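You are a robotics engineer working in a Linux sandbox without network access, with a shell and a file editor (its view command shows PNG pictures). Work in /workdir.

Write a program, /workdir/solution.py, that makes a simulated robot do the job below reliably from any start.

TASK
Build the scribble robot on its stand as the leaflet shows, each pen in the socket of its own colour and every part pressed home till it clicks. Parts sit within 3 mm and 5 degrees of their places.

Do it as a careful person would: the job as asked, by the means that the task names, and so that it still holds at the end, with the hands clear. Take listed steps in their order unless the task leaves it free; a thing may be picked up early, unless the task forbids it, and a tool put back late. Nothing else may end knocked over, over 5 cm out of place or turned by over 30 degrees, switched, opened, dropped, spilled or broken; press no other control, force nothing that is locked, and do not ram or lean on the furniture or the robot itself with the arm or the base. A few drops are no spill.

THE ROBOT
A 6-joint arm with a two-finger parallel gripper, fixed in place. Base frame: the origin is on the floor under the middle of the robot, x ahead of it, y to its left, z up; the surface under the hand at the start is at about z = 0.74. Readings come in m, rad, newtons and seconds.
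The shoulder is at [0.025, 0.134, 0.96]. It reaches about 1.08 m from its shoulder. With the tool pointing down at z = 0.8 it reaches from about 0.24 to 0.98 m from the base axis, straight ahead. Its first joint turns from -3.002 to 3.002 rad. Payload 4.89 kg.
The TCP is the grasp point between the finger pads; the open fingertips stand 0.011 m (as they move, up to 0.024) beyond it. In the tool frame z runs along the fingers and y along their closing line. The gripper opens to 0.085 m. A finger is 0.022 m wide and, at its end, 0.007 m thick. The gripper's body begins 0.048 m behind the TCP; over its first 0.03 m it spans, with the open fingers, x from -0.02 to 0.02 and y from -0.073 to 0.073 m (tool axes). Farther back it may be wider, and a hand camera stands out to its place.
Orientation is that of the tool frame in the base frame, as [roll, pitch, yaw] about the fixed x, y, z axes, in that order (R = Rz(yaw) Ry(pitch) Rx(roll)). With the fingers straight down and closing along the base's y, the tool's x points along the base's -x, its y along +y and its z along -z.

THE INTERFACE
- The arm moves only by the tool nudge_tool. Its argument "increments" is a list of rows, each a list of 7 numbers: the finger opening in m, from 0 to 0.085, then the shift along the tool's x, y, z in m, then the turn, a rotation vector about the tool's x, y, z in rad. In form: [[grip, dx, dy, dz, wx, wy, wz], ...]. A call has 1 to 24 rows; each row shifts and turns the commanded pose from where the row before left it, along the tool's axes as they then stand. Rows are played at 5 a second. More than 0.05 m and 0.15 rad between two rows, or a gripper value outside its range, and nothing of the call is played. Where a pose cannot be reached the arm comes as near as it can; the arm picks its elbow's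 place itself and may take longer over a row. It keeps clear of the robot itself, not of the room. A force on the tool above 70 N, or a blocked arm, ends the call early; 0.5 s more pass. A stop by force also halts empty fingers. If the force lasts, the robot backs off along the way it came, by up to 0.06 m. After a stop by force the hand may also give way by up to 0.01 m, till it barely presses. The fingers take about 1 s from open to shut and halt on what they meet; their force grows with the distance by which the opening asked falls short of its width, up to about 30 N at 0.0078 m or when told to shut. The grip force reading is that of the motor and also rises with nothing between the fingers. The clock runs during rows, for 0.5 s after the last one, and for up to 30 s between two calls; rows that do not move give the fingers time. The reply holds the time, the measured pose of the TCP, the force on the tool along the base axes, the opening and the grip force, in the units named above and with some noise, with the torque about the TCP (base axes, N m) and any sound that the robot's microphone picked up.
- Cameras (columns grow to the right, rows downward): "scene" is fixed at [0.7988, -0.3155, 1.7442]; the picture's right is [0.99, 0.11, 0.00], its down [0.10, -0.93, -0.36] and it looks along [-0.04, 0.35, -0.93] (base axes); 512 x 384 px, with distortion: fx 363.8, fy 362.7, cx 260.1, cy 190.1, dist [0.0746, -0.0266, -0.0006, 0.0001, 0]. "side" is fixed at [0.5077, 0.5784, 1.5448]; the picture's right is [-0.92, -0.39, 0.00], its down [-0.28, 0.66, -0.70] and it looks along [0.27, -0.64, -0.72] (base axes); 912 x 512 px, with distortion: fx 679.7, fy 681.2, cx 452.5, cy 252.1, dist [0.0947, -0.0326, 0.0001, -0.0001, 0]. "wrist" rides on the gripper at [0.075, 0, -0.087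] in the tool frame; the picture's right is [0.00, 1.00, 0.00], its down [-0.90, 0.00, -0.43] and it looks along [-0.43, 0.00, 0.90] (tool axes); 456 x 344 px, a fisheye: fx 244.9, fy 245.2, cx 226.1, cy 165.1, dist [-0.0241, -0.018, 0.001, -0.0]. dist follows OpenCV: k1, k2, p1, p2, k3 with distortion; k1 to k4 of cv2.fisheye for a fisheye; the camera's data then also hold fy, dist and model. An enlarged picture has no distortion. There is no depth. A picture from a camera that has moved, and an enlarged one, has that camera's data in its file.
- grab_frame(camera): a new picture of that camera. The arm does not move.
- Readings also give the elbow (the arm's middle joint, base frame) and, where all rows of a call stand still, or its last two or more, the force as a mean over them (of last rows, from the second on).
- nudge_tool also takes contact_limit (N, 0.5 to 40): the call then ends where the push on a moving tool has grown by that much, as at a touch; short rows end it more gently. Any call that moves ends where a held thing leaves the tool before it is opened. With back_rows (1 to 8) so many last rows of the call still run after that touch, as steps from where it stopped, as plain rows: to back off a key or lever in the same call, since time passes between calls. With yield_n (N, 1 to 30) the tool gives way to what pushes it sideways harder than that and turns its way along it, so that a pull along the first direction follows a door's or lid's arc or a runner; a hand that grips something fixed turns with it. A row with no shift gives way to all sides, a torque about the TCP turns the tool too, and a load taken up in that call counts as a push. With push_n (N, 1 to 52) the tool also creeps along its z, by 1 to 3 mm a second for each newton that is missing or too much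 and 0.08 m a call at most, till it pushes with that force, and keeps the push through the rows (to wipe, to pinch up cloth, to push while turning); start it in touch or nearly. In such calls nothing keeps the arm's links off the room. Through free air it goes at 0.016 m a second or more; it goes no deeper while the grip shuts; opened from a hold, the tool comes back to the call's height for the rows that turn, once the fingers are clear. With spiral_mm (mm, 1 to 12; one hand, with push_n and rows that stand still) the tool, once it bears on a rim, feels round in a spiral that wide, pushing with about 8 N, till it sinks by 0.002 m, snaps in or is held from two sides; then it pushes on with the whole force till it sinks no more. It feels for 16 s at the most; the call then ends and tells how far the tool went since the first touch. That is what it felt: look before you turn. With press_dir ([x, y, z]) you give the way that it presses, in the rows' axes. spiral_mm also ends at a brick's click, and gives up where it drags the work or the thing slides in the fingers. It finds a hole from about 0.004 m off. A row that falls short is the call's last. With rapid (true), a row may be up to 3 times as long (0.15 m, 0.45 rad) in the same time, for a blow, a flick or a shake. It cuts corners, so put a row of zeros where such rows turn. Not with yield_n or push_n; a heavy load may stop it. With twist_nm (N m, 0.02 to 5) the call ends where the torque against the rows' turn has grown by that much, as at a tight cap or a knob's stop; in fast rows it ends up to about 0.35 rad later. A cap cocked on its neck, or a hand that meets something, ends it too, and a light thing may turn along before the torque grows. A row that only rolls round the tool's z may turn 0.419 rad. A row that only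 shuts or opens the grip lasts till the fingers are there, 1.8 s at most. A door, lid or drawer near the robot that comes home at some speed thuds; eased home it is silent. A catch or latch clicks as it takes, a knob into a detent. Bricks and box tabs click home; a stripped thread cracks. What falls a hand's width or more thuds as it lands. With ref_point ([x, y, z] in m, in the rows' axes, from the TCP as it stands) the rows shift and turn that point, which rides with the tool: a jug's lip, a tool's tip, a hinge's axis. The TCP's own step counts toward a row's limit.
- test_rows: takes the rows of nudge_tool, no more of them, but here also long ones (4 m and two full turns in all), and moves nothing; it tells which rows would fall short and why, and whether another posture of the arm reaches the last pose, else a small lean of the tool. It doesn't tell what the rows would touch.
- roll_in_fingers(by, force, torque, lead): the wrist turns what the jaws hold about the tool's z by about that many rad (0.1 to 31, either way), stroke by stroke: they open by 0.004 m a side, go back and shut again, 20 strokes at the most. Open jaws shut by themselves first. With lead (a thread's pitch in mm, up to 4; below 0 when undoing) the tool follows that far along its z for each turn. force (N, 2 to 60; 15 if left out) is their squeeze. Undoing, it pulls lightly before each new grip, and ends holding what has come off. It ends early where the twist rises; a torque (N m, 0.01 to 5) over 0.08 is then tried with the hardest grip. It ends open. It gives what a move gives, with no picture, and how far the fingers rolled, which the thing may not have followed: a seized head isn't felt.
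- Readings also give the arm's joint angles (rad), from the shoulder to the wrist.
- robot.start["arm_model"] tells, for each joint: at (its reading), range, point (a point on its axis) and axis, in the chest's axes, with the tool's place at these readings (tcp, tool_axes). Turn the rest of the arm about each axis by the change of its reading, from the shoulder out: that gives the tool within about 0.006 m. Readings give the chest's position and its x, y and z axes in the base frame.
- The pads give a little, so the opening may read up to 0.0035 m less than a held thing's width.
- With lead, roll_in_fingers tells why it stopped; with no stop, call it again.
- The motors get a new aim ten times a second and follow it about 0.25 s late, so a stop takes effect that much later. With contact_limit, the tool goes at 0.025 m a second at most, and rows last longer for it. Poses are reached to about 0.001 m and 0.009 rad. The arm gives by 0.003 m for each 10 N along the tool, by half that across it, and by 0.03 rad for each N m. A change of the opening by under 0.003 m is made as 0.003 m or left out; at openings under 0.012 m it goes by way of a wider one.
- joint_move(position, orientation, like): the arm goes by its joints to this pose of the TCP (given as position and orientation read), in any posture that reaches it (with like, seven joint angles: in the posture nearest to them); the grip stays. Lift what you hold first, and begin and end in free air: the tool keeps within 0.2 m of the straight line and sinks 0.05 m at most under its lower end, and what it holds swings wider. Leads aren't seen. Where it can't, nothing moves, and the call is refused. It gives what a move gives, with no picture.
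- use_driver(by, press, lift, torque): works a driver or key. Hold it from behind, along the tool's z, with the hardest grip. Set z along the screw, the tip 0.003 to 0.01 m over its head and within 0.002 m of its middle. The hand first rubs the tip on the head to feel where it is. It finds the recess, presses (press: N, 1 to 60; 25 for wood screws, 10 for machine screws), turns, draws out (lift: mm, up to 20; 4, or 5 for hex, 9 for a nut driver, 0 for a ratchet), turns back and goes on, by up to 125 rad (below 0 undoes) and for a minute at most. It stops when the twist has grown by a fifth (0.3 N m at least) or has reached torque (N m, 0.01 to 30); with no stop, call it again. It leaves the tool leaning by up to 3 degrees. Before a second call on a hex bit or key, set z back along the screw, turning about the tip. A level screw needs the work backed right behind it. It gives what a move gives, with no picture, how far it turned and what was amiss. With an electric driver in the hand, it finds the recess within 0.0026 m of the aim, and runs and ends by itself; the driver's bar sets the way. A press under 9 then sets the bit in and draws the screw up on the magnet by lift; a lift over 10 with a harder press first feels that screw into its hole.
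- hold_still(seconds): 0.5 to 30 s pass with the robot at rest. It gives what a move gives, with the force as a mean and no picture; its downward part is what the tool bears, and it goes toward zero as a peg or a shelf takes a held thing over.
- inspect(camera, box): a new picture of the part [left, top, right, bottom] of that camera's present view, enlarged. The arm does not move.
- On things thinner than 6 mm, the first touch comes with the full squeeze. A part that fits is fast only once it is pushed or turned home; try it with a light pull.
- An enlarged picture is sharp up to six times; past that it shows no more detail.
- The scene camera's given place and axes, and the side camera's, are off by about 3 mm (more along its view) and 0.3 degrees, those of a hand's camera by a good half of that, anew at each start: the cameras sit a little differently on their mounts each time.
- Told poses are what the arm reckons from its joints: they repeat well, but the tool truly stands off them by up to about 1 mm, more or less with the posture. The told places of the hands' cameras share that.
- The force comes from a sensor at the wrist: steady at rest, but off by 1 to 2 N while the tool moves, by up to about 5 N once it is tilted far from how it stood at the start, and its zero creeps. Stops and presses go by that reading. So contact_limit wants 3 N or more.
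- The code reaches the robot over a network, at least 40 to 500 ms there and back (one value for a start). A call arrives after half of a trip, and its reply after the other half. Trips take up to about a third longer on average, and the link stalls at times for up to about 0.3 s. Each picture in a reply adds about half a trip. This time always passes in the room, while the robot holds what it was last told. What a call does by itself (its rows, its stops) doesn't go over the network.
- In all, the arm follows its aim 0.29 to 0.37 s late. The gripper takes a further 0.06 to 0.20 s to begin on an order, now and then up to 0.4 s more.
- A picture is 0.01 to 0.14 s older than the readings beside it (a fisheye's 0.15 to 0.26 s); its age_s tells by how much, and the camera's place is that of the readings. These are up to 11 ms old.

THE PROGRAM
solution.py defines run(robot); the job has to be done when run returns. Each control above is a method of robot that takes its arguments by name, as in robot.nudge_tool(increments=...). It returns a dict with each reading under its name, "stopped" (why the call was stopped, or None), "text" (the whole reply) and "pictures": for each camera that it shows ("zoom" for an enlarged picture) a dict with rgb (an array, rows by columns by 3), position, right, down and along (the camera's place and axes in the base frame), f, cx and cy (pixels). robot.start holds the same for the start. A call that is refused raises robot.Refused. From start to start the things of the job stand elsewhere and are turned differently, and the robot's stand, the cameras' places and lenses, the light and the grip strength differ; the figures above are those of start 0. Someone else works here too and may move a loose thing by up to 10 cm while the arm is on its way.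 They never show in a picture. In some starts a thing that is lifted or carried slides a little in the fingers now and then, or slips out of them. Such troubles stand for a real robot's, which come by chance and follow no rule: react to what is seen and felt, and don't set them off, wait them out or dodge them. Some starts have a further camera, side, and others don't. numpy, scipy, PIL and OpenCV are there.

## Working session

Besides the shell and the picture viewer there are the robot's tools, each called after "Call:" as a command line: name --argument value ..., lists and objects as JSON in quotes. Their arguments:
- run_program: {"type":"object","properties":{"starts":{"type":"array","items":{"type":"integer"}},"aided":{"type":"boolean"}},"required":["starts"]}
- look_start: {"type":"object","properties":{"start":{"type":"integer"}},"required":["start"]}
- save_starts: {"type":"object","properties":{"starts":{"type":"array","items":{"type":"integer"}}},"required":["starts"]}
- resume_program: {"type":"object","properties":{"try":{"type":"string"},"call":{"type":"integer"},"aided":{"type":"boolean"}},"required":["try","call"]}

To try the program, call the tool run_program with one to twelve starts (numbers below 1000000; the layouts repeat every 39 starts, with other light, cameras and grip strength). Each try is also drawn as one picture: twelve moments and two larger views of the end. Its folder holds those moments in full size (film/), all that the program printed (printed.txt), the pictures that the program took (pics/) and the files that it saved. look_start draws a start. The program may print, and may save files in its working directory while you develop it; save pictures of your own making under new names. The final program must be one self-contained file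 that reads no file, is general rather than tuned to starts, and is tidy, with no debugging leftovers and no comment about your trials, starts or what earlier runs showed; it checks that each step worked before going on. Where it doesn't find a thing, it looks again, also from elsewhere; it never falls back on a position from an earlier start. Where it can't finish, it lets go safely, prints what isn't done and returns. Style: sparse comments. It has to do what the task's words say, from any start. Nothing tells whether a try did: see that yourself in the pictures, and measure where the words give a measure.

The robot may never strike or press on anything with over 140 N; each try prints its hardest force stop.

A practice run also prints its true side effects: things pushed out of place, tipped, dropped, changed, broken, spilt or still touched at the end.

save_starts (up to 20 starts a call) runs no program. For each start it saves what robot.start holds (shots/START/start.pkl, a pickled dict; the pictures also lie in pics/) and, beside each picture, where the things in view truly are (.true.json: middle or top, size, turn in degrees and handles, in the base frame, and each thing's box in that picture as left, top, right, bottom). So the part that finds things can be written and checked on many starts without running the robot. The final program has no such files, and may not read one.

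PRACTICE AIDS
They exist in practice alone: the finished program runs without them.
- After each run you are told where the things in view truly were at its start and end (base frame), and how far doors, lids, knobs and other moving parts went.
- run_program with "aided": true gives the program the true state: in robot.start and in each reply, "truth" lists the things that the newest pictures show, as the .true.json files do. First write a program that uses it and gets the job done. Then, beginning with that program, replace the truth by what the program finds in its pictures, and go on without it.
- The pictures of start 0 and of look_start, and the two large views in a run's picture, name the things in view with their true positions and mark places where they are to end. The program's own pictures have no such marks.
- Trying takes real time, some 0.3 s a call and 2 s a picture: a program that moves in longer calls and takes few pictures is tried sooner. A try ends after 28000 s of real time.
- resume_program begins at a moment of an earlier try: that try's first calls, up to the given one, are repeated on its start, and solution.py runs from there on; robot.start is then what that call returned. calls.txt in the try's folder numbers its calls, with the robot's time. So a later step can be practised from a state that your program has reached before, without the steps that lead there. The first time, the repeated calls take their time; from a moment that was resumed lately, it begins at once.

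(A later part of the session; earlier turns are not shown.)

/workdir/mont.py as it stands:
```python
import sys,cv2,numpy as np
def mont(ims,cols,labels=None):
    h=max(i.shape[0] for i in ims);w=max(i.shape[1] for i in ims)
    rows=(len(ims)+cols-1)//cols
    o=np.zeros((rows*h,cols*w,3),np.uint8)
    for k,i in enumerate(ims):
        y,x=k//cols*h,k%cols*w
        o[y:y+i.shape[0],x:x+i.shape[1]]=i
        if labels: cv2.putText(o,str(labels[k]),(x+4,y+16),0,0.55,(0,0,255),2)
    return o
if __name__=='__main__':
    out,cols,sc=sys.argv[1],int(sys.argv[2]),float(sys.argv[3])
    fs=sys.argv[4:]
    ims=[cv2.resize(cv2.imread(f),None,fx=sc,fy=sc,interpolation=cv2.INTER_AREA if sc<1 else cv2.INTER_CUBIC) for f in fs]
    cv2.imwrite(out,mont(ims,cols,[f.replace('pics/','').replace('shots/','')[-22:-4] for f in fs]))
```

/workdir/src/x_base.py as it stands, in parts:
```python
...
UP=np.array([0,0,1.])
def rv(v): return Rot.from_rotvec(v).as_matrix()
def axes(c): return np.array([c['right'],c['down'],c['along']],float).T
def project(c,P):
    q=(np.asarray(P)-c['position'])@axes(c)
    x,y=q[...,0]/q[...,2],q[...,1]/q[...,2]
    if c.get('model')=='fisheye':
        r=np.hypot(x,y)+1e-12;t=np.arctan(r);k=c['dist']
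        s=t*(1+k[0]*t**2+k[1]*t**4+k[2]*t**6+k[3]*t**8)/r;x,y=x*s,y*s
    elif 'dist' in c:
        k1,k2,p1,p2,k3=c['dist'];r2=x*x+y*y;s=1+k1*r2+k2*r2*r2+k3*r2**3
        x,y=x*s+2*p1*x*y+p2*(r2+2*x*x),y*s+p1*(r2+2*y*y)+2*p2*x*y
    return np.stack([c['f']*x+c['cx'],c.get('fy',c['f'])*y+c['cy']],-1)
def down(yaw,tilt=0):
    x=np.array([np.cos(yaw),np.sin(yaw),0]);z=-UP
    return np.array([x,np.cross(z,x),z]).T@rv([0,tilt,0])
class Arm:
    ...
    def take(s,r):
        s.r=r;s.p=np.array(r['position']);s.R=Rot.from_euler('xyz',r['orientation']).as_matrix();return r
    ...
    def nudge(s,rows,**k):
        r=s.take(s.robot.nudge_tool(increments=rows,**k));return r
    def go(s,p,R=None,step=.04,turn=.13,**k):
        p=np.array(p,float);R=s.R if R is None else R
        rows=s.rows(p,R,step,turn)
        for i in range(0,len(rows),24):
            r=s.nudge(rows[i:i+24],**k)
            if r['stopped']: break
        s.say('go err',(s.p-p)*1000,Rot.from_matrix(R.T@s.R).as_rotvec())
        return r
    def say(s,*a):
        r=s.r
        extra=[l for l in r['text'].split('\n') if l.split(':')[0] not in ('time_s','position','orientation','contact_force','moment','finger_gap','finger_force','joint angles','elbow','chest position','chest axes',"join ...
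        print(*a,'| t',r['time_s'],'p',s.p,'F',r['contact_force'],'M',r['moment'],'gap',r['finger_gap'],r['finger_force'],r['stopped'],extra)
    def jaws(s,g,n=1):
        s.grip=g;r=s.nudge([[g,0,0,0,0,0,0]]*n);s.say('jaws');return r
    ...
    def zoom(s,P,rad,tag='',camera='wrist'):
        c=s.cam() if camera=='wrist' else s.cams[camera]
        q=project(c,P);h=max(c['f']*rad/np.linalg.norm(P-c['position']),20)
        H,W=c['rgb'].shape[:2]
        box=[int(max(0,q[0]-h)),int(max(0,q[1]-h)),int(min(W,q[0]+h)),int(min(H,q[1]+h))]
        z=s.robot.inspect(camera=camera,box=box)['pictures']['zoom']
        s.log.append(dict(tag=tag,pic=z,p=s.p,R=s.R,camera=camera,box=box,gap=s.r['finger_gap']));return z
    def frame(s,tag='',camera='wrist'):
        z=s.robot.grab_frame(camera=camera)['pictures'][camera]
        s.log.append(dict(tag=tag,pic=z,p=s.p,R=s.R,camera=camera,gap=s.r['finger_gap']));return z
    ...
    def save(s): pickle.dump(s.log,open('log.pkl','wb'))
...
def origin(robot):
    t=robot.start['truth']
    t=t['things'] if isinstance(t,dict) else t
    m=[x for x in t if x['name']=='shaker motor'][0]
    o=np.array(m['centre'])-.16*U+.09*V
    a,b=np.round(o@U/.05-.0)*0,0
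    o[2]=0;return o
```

View /workdir/v/a.png

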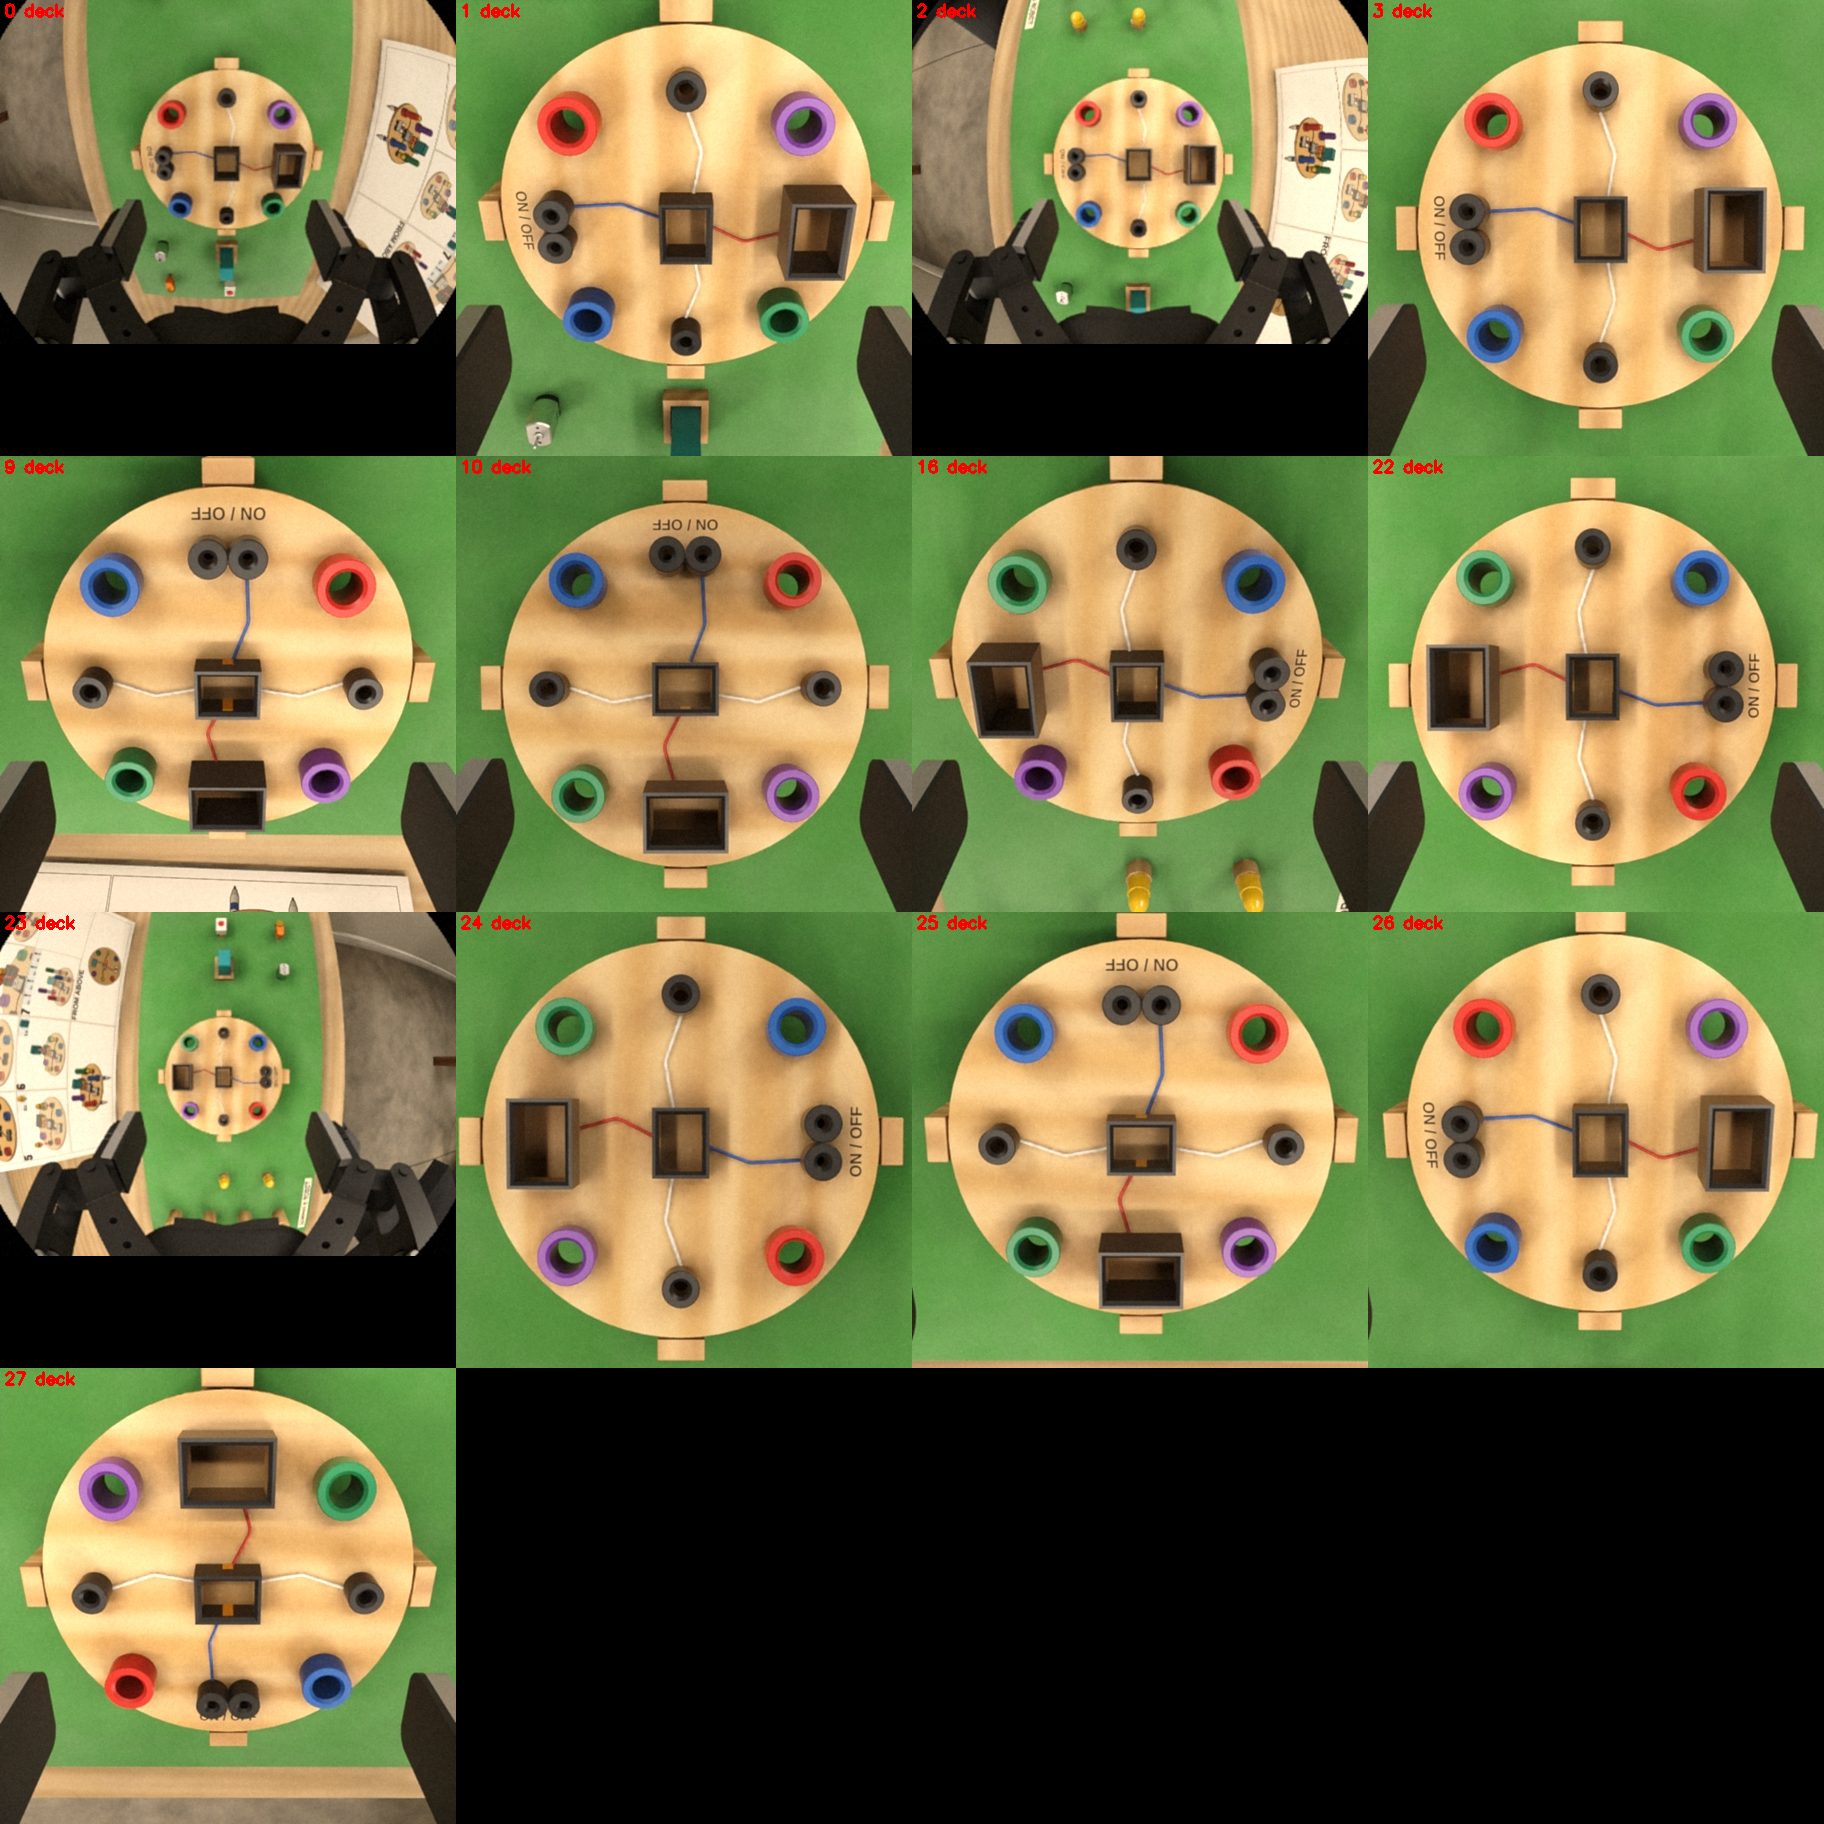

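View /workdir/v/b.png

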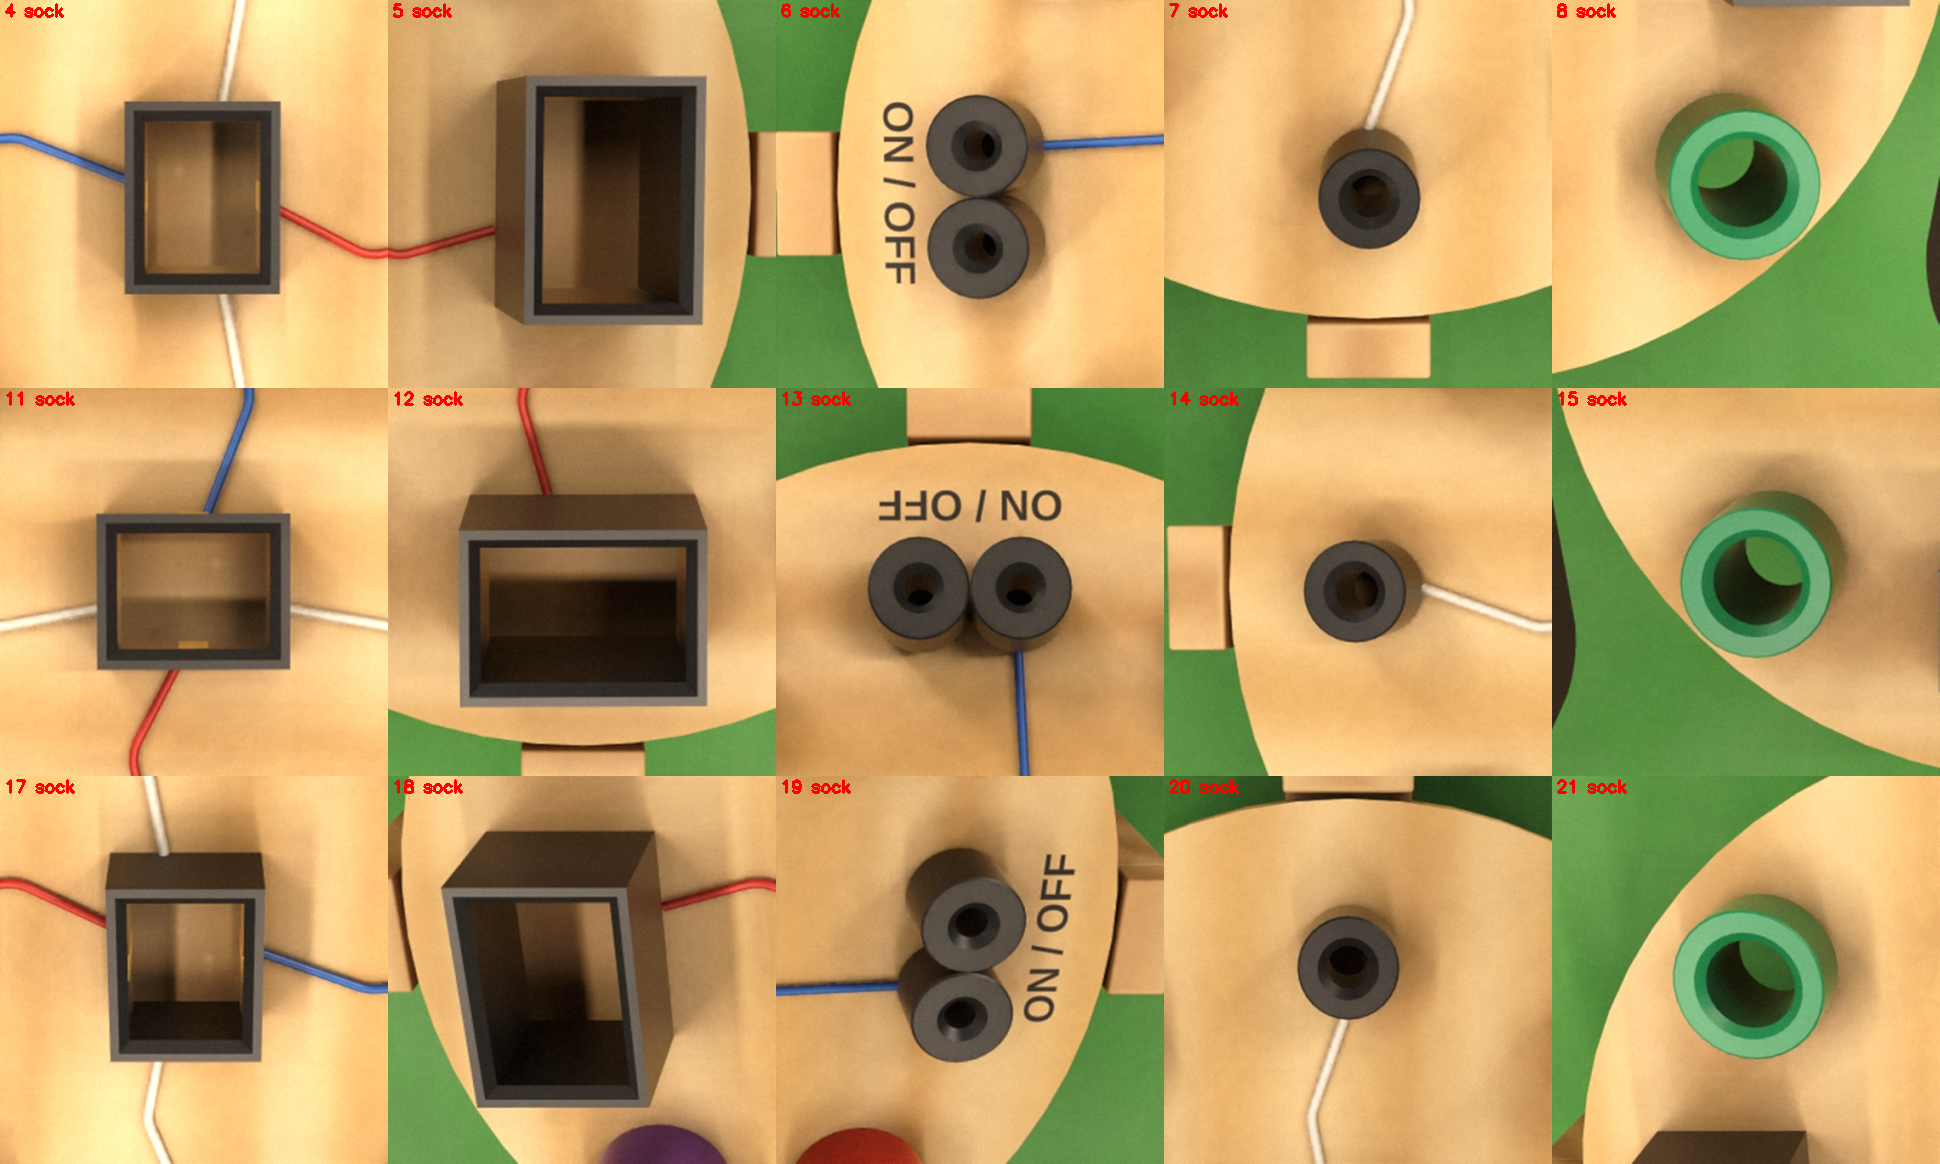

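View /workdir/v/c.png

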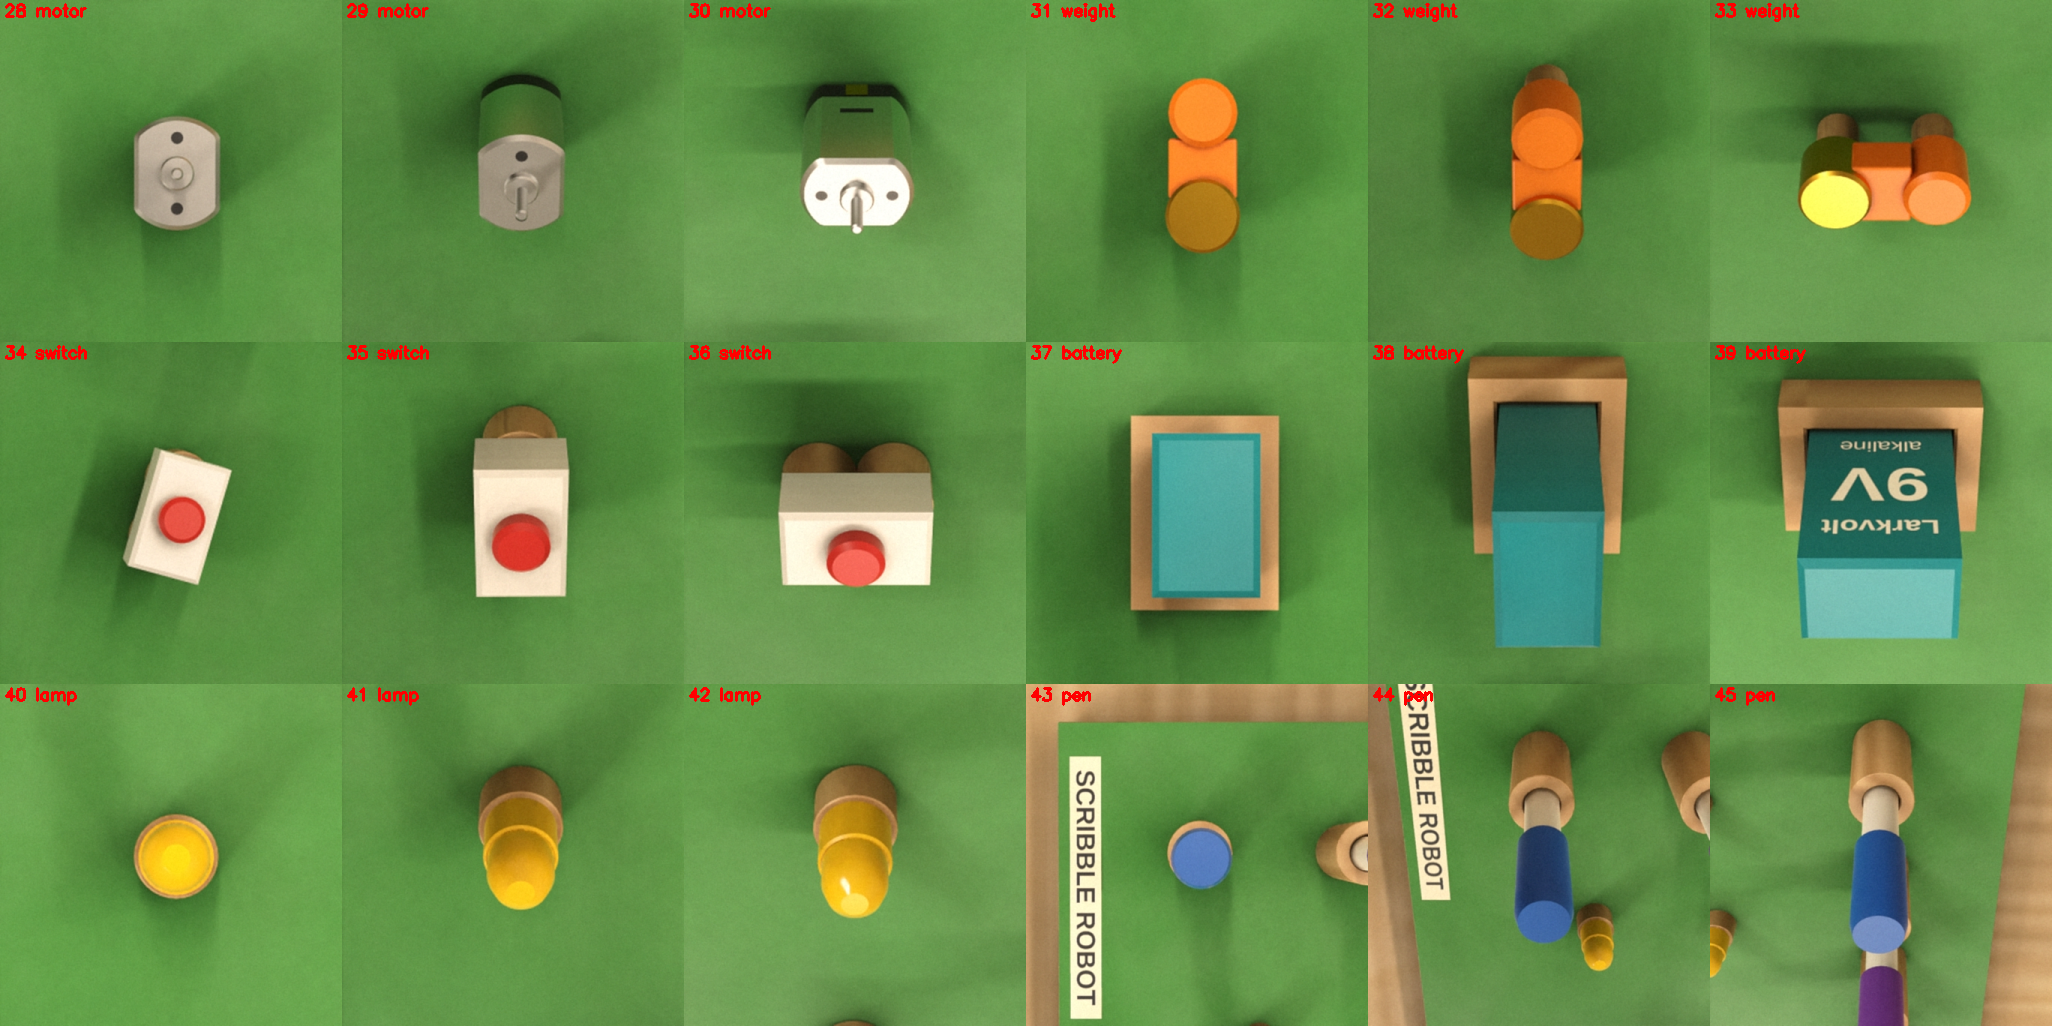

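```bash
cd /workdir; cat > src/x_fit.py <<'E'
def disc(r,n=32):
    a=(np.arange(n)+.5)*2*np.pi/n
    return r*np.stack([np.cos(a),np.sin(a)],1)
def rect(a,b):
    return np.array([[a,b],[-a,b],[-a,-b],[a,-b]])/2
def flatted(r,half,n=10):
    a=np.linspace(-1,1,n)*np.arcsin(half/r);arc=r*np.stack([np.cos(a),np.sin(a)],1)
    return np.vstack([arc,-arc])
class Solid:
    """A convex body lofted through outlines at rising heights (given in mm)."""
    def __init__(s,rings,at=(0,0),marks=(),tag=''):
        V=np.array([np.c_[o+at,np.full(len(o),z)] for z,o in rings])/1000
        nxt=np.roll(V,-1,1)
        side=np.cross(nxt[:-1]-V[:-1],V[1:]-V[:-1]);side/=np.linalg.norm(side,axis=2,keepdims=True)
        cap=np.broadcast_to(UP,V[:1].shape)
        faces=np.concatenate([-cap,side,cap])
        f=lambda x:x.reshape(-1,3)
        a,b,n1,n2=[f(V),f(V[:-1])],[f(nxt),f(V[1:])],[f(faces[:-1]),f(side)],[f(faces[1:]),f(np.roll(side,1,1))]
        for o in marks:
            M=np.c_[o+at,np.full(len(o),rings[-1][0])]/1000
            a.append(M);b.append(np.roll(M,-1,0));n1.append(np.tile(UP,(len(M),1)));n2.append(np.tile(UP,(len(M),1)))
        s.a,s.b,s.n1,s.n2=map(np.vstack,(a,b,n1,n2))
        s.sharp=(s.n1*s.n2).sum(1)<.85;s.sharp[len(s.a)-sum(map(len,marks)):]=True
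        s.normals=np.vstack([f(side),UP,-UP]);s.offsets=np.r_[(f(side)*f(V[:-1])).sum(1),V[-1,0,2],-V[0,0,2]]
        s.V=V;s.tag=tag
    def hides(s,P,eye,margin=-5e-5):
        start=P@s.normals.T-s.offsets-margin;end=eye@s.normals.T-s.offsets-margin
        with np.errstate(divide='ignore',invalid='ignore'):
            t=start/(start-end)
        enter=np.where(start>0,np.where(end>0,2,t),0).max(1);leave=np.where((start<=0)&(end>0),t,1).min(1)
        return enter<leave
def visible(solids,eye,gap):
    out=[]
    for i,s in enumerate(solids):
        f1,f2=((eye-s.a)*s.n1).sum(1)>0,((eye-s.a)*s.n2).sum(1)>0
        e=np.flatnonzero((f1!=f2)|(s.sharp&f1))
        n=np.maximum(1,np.round(np.linalg.norm(s.b-s.a,axis=1)[e]/gap)).astype(int)
        t=np.concatenate([(np.arange(k)+.5)/k for k in n]);e=np.repeat(e,n)
        P=s.a[e]+t[:,None]*(s.b-s.a)[e]
        ok=np.ones(len(P),bool)
        for o in solids:
            if o is not s: ok&=~o.hides(P,eye,2e-5)
        out.append((e[ok],t[ok]))
    return out
def points(solids,vis):
    P=np.vstack([s.a[e]+t[:,None]*(s.b-s.a)[e] for s,(e,t) in zip(solids,vis)])
    T=np.vstack([(s.b-s.a)[e] for s,(e,t) in zip(solids,vis)])
    return P,T/np.linalg.norm(T,axis=1,keepdims=True)
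def sample(img,xy):
    return cv2.remap(img,xy[...,0].astype('f4'),xy[...,1].astype('f4'),cv2.INTER_LINEAR,borderMode=cv2.BORDER_REPLICATE)
def search(img,q,n,reach):
    d=np.arange(-reach-1.5,reach+1.51,.5);t=n[:,::-1]*[1,-1]
    prof=sum(sample(img,q[:,None]+d[None,:,None]*n[:,None]+k*t[:,None]) for k in (-1,0,1))/3
    g=np.linalg.norm(prof[:,2:]-prof[:,:-2],axis=2);d=d[1:-1]
    l,m,r=g[:,:-2],g[:,1:-1],g[:,2:];d=d[1:-1]
    sc=np.where((m>=l)&(m>r)&(m>3),np.sqrt(m),0)*np.exp(-.5*(d/(.6*reach))**2)
    k=sc.argmax(1);i=np.arange(len(q));l,m,r=l[i,k],m[i,k],r[i,k]
    H,W=img.shape[:2]
    ok=(sc[i,k]>0)&(q>3).all(1)&(q<[W-4,H-4]).all(1)
    return d[k]+.25*(l-r)/np.minimum(l-2*m+r,-1e-6),np.where(ok,np.minimum(m/12,1),0)
def remount(pic,m):
    c=dict(pic);A=axes(pic);B=A@rv(m[3:6])
    c.update(position=pic['position']+A@m[:3],right=B[:,0],down=B[:,1],along=B[:,2]);return c
def fit(pics,build,x,prior,reaches=(8,6,4,3,2,2,1.5),gap=.001,verbose=False):
    x=np.array(x,float);x0=x.copy();prior=np.array(prior,float)
    imgs=[cv2.GaussianBlur(p['rgb'].astype('f4'),(0,0),.7) for p in pics]
    for reach in reaches:
        solids,Rs,ts,cams=build(x);obs=[]
        for img,c,R,t in zip(imgs,cams,Rs,ts):
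            vis=visible(solids,R.T@(c['position']-t),gap);P,T=points(solids,vis)
            q=project(c,P@R.T+t);n=project(c,(P+1e-4*T)@R.T+t)-q;n=n[:,::-1]*[1,-1];n/=np.linalg.norm(n,axis=1,keepdims=True)+1e-12
            d,w=search(img,q,n,reach);obs.append((vis,q+d[:,None]*n,n,w))
        def res(x):
            solids,Rs,ts,cams=build(x)
            return np.concatenate([((project(c,points(solids,v)[0]@R.T+t)-q)*n).sum(1) for (v,q,n,w),c,R,t in zip(obs,cams,Rs,ts)])
        r=res(x);J=np.stack([(res(x+np.eye(len(x))[i]*prior[i]*1e-3)-r)*1e3 for i in range(len(x))],1)
        w0=np.concatenate([o[3] for o in obs]);s=np.zeros(len(x))
        for _ in range(8):
            e=r+J@s;w=w0/(1+(e/(.25*reach))**2)**2
            s=-np.linalg.solve(J.T@(J*w[:,None])+np.eye(len(x)),J.T@(w*r)+(x-x0)/prior)
        x=x+s*prior
        if verbose: print(reach,np.sqrt((w*e*e).sum()/w.sum()),(w>.3).mean())
    return x,obs,e,w
def overlay(pic,c,solids,R,t,k=2):
    im=cv2.resize(pic['rgb'][...,::-1],None,fx=k,fy=k,interpolation=cv2.INTER_CUBIC)
    P,T=points(solids,visible(solids,R.T@(c['position']-t),6*np.linalg.norm(c['position']-t)/c['f']/k))
    for q in (project(c,P@R.T+t)+.5)*k-.5: cv2.circle(im,tuple(np.round(q*16).astype(int).tolist()),10,(255,0,255),-1,cv2.LINE_AA,4)
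    return im
E
cat > fitdeck.py <<'E'
exec(open('src/x_base.py').read());exec(open('src/x_fit.py').read())
from mont import mont
L=pickle.load(open('runs/005_start24/log.pkl','rb'))
L=[l for l in L if l['tag'] in('deck','sock') and 'dist' not in l['pic']]
G=dict(R=75,th=6,pr=43.5,pR=9.8,pi=7.2,ph=12,lu=52,lR=6.5,li=3.9,lh=9,sv=-52,su=6.5,sR=6.5,si=3.3,sh=9,ma=24.6,mb=19.6,mw=1.2,mh=14,bv=50,ba=31,bb=22,bw=1.2,bh=24)
def deck(g):
    S=[Solid([(-g['th'],disc(g['R'],64)),(0,disc(g['R'],64))])]
    def tube(R,ri,h,at): return Solid([(0,disc(R)),(h,disc(R))],at,[disc(ri)])
    def box(a,b,w,h,at): return Solid([(0,rect(a,b)),(h,rect(a,b))],at,[rect(a-2*w,b-2*w)])
    for a in (1,-1):
        for b in (1,-1): S.append(tube(g['pR'],g['pi'],g['ph'],(a*g['pr'],b*g['pv'])))
        S.append(tube(g['lR'],g['li'],g['lh'],(a*g['lu'],0)))
        S.append(tube(g['sR'],g['si'],g['sh'],(a*g['su'],g['sv'])))
    S.append(box(g['ma'],g['mb'],g['mw'],g['mh'],(0,0)));S.append(box(g['ba'],g['bb'],g['bw'],g['bh'],(0,g['bv'])))
    return S
G['pr']=41.5;G['pv']=41.5
def mk(L,G,free):
    def build(x):
        g=dict(G);g.update(zip(free,x[12:]))
        R=rv([x[9],x[10],0])@rv([0,0,x[11]]);n=len(L)
        return deck(g),[R]*n,[x[6:9]]*n,[remount(l['pic'],x[:6]) for l in L]
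    return build
x=np.r_[np.zeros(6),.6788,.0071,.82,0,0,YAW];pr=np.r_[[.003]*3,[.005]*3,[.003]*3,.002,.002,.02]
D=[l for l in L if l['tag']=='deck'];free=list(G)
x=np.r_[x,[G[k] for k in free]];pr=np.r_[pr,np.full(len(free),2)]
x,*_=fit([l['pic'] for l in D],mk(D,G,free),x,pr,(10,8,6,4,3,2,2,1.5),gap=.002,verbose=True)
print(x[:12]*1000,{k:round(v,2) for k,v in zip(free,x[12:].tolist())})
x,*_=fit([l['pic'] for l in L],mk(L,G,free),x,pr,(4,3,2,2,1.5),gap=.002,verbose=True)
print(x[:12]*1000,{k:round(v,2) for k,v in zip(free,x[12:].tolist())})
S,Rs,ts,cs=mk(L,G,free)(x)
cv2.imwrite('v/a.png',mont([overlay(L[i]['pic'],cs[i],S,Rs[i],ts[i]) for i in (0,7,16,17)],2))
l=L[0];A=axes(l['pic']);print(l['R'].T@(l['pic']['position']-l['p']),l['R'].T@(cs[0]['position']-l['p']),l['R'].T@cs[0]['along'])
for l in L[:12]: print(l['R'].T@(l['pic']['position']-l['p']),l['R'].T@l['pic']['along'])
E
time python3 fitdeck.py
```

```text
10 0.9922042366148385 0.7534436535083665
8 0.6712894967876384 0.8297911832946636
6 0.515704580813902 0.857327427094869
4 0.4007513920857498 0.8042836041358936
3 0.3395585079445266 0.7324776064271863
2 0.26515034860996856 0.5962692769415459
2 0.2645963302181146 0.5931263858093127
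1.5 0.21793779807539423 0.48272357723577236
[  -0.0518    1.163    -0.8676    2.7409    0.1123   -0.0203  679.7271    7.3346  823.9307    0.0237    1.376  -785.0351] {'R': 75.38, 'th': 3.03, 'pr': 42.09, 'pR': 10.59, 'pi': 6.08, 'ph': 11.76, 'lu': 53.36, 'lR': 7.24, 'li': 4.42, 'lh': 6.78, 'sv': -52.09, 'su': 6.99, 'sR': 6.99, 'si': 3.41, 'sh': 11.49, 'ma': 25.82, 'mb': 20.84, 'mw': 1.25, 'mh': 13.38, 'bv': 50.03, 'ba': 32.23, 'bb': 23.27, 'bw': 1.3, 'bh': 20.5, 'pv': 42.11}
4 0.4196775169938036 0.3722228383423903
3 0.3559876162397058 0.3323353293413174
2 0.2763807570775044 0.2644340947734161
2 0.276714519418936 0.2637045798987173
1.5 0.22601939641535945 0.21081620582581695
[   0.1015    0.5403   -0.1931    0.6193   -0.431     2.9677  679.677     7.3793  823.5891    1.1681    1.5866 -787.7649] {'R': 75.27, 'th': 1.66, 'pr': 42.06, 'pR': 10.56, 'pi': 6.06, 'ph': 11.66, 'lu': 53.33, 'lR': 7.22, 'li': 4.31, 'lh': 6.88, 'sv': -52.03, 'su': 7.02, 'sR': 6.96, 'si': 3.46, 'sh': 11.33, 'ma': 25.83, 'mb': 20.84, 'mw': 1.24, 'mh': 13.36, 'bv': 50.05, 'ba': 32.27, 'bb': 23.3, 'bw': 1.29, 'bh': 20.42, 'pv': 42.06}
[ 0.0741 -0.0004 -0.0868] [ 0.0737 -0.0003 -0.0872] [-0.4288  0.0013  0.9035]
[ 0.0741 -0.0004 -0.0868] [-0.4293  0.0017  0.9032]
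[ 0.0748  0.     -0.0872] [-0.4305 -0.0006  0.9025]
[ 0.0748 -0.     -0.0871] [-0.4308 -0.0006  0.9024]
[ 0.0748 -0.     -0.0871] [-0.431  -0.0006  0.9023]
[ 0.0748 -0.     -0.0871] [-0.431  -0.0006  0.9023]
[ 0.0748 -0.     -0.0871] [-0.431  -0.0006  0.9023]
[ 0.0748 -0.     -0.0871] [-0.431  -0.0006  0.9023]
[ 0.0747 -0.0005 -0.0869] [-0.4292  0.0011  0.9032]
[ 0.0745 -0.001  -0.0867] [-0.4298  0.0018  0.9029]
[ 0.0746 -0.001  -0.0867] [-0.4303  0.0021  0.9027]
[ 0.0747 -0.001  -0.0867] [-0.4307  0.0019  0.9025]
[ 0.0748 -0.0011 -0.0866] [-0.4309  0.0019  0.9024]
real	0m5.049s
user	0m6.656s
sys	0m0.148s
```

View /workdir/v/a.png

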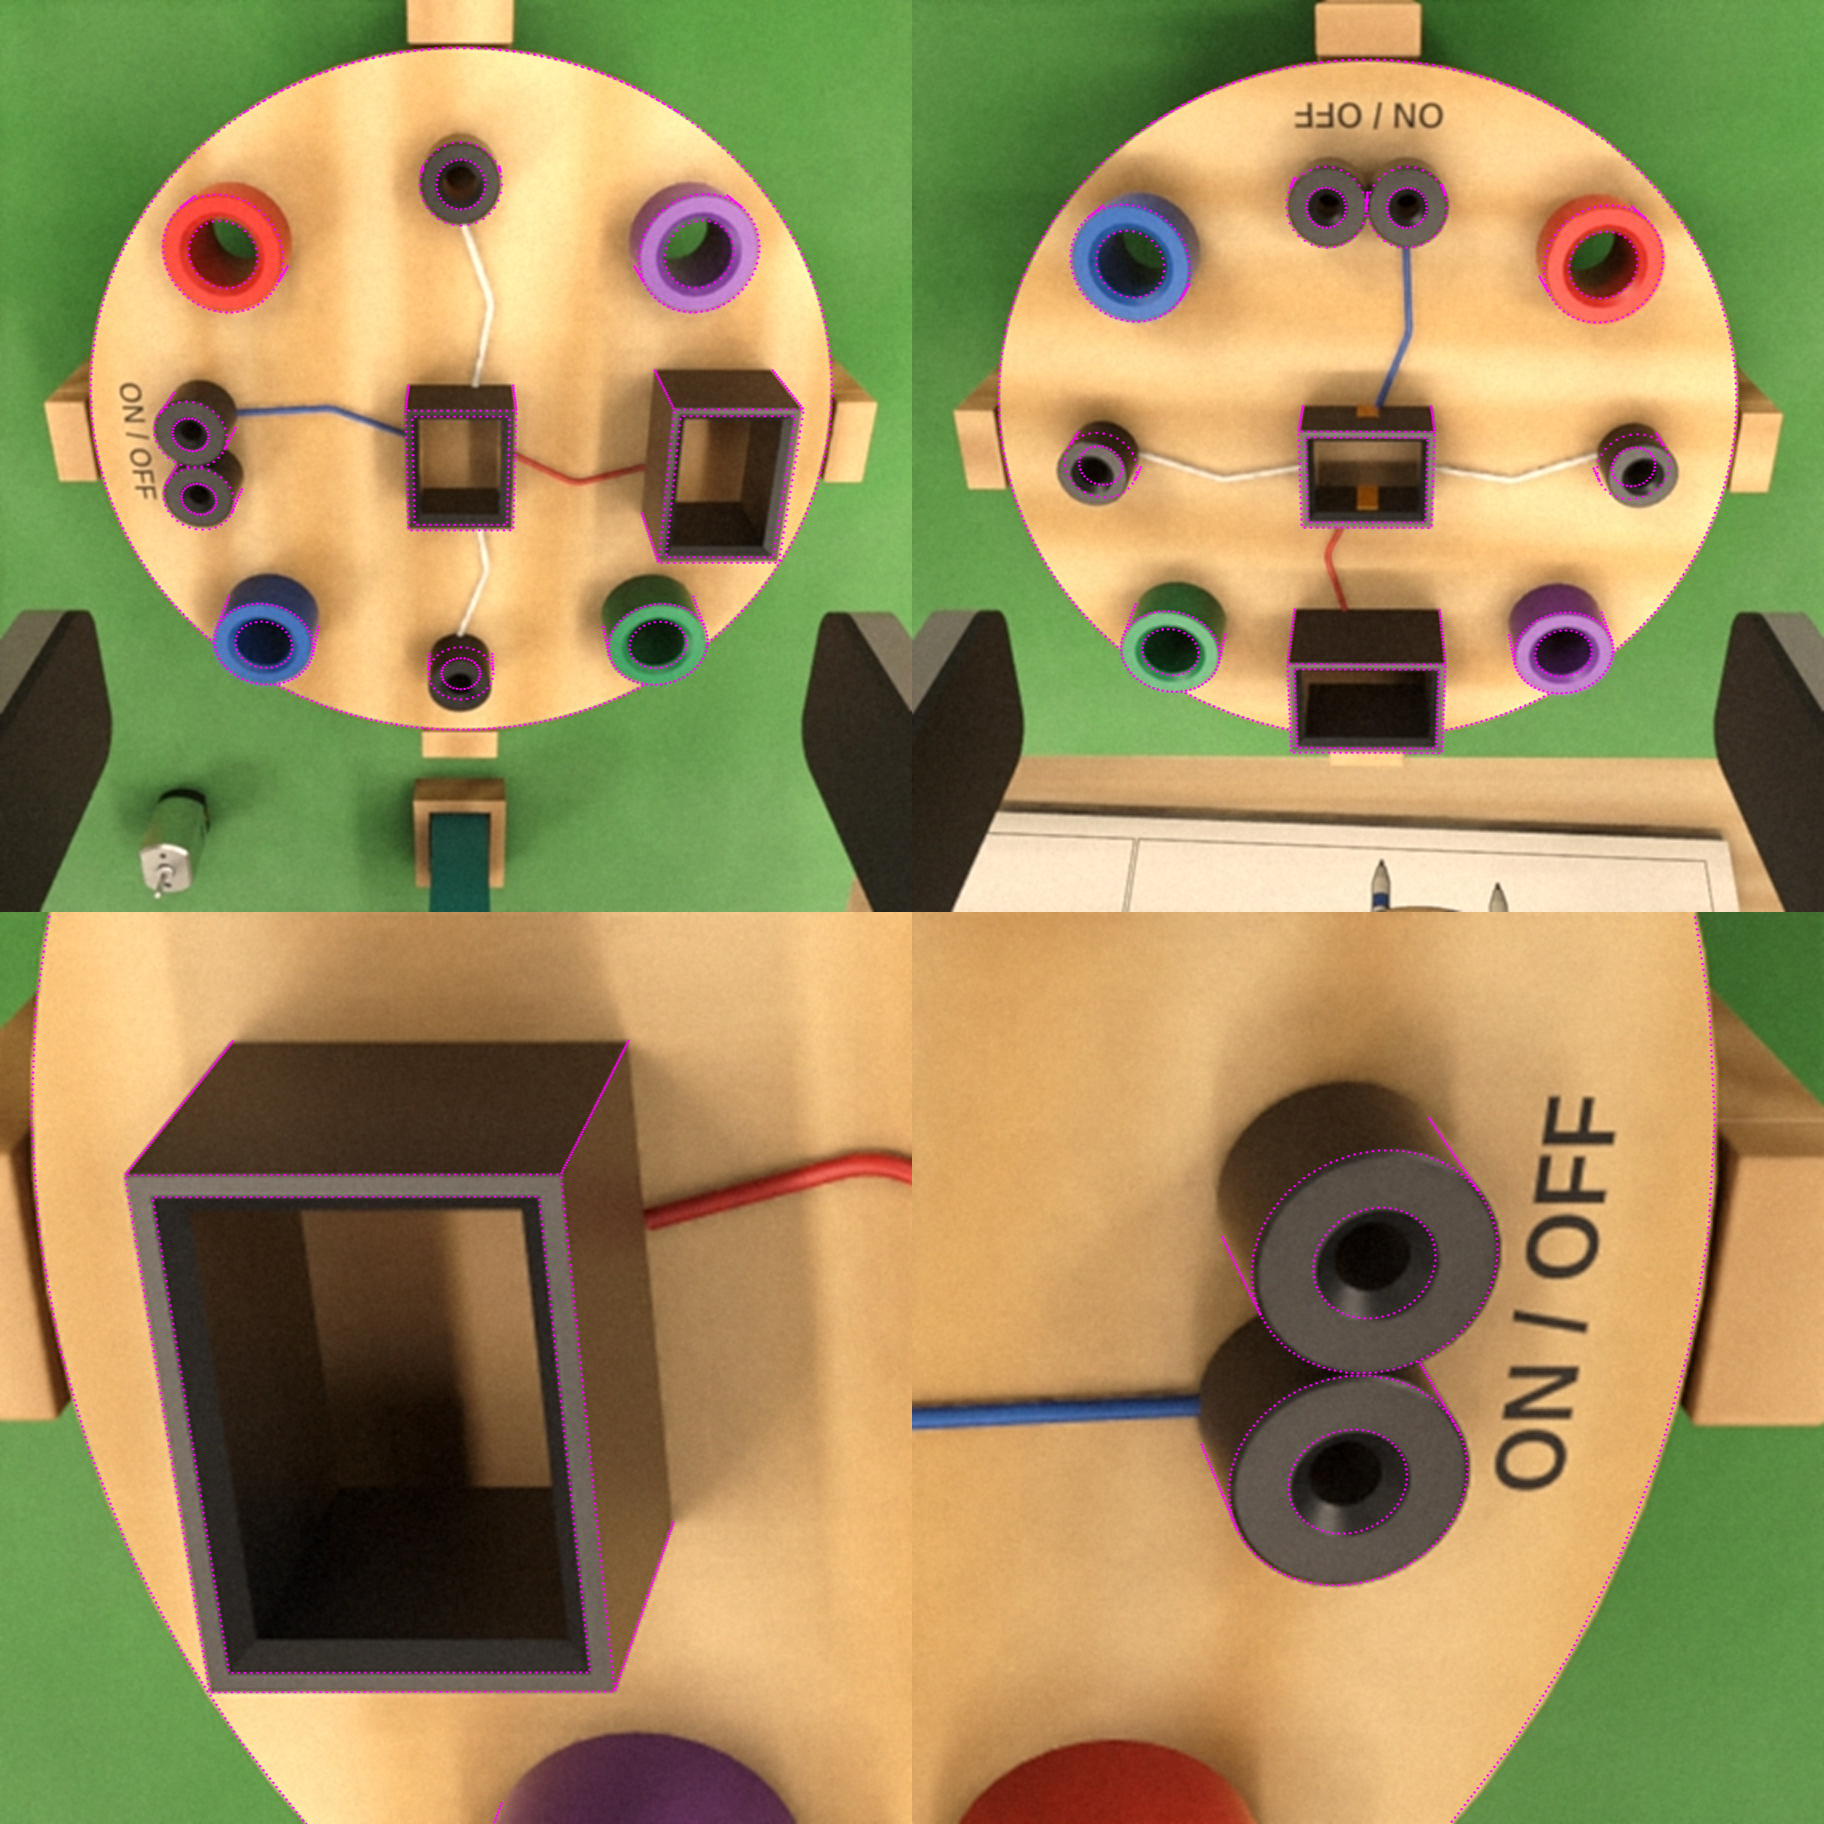

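```bash
cd /workdir; cat > src/e2.py <<'E'
def run(robot):
    a=Arm(robot);o=origin(robot);print(o)
    B=lambda u,v,z:o+u*U+v*V+z*UP
    def mount():
        z=robot.inspect(camera='wrist',box=[200,140,240,180]);c=z['pictures']['zoom']
        print('   mount',a.R.T@(c['position']-a.p),a.R.T@c['along'],c['position'],c['age_s'],list(z))
    R=down(YAW+np.pi)
    for P,RR in [(B(0,0,1.0),R),(B(0,0,.92),R),(B(.1,0,.92),R),(B(0,0,.92),down(YAW,.3))]:
        a.go(P,RR);mount()
        for i in range(2):
            a.take(robot.hold_still(seconds=.5));a.say('hold',(a.p-P)*1000,Rot.from_matrix(RR.T@a.R).as_rotvec());mount()
        for i in range(2):
            a.nudge([[.085,0,0,0,0,0,0]]);a.say('zero',(a.p-P)*1000,Rot.from_matrix(RR.T@a.R).as_rotvec())
        for i in range(3):
            a.go(P,RR)
        mount()
    a.go(B(0,0,.92),R)
    for i in range(8):
        p=a.p;R0=a.R
        a.nudge([[.085,.0002,0,0,0,0,0]]);a.say('small',a.R.T@(a.p-p)*1000,Rot.from_matrix(R0.T@a.R).as_rotvec())
    for i in range(8):
        p=a.p;R0=a.R
        a.nudge([[.085,-.0002,0,0,0,0,0]]);a.say('small',a.R.T@(a.p-p)*1000,Rot.from_matrix(R0.T@a.R).as_rotvec())
    for g in (.04,.03,.02,.012,0,.03):
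        a.jaws(g);a.frame('jaw');a.zoom(a.p+a.R[:,2]*.005,.03,'jaw');a.zoom(a.p-a.R[:,2]*.05,.12,'jaw','side')
    print(robot.test_rows(increments=[[.03,-.5,0,0,0,0,0]]))
    a.save()
E
cat src/x_base.py src/e2.py > solution.py
```

```text
(no output)
```

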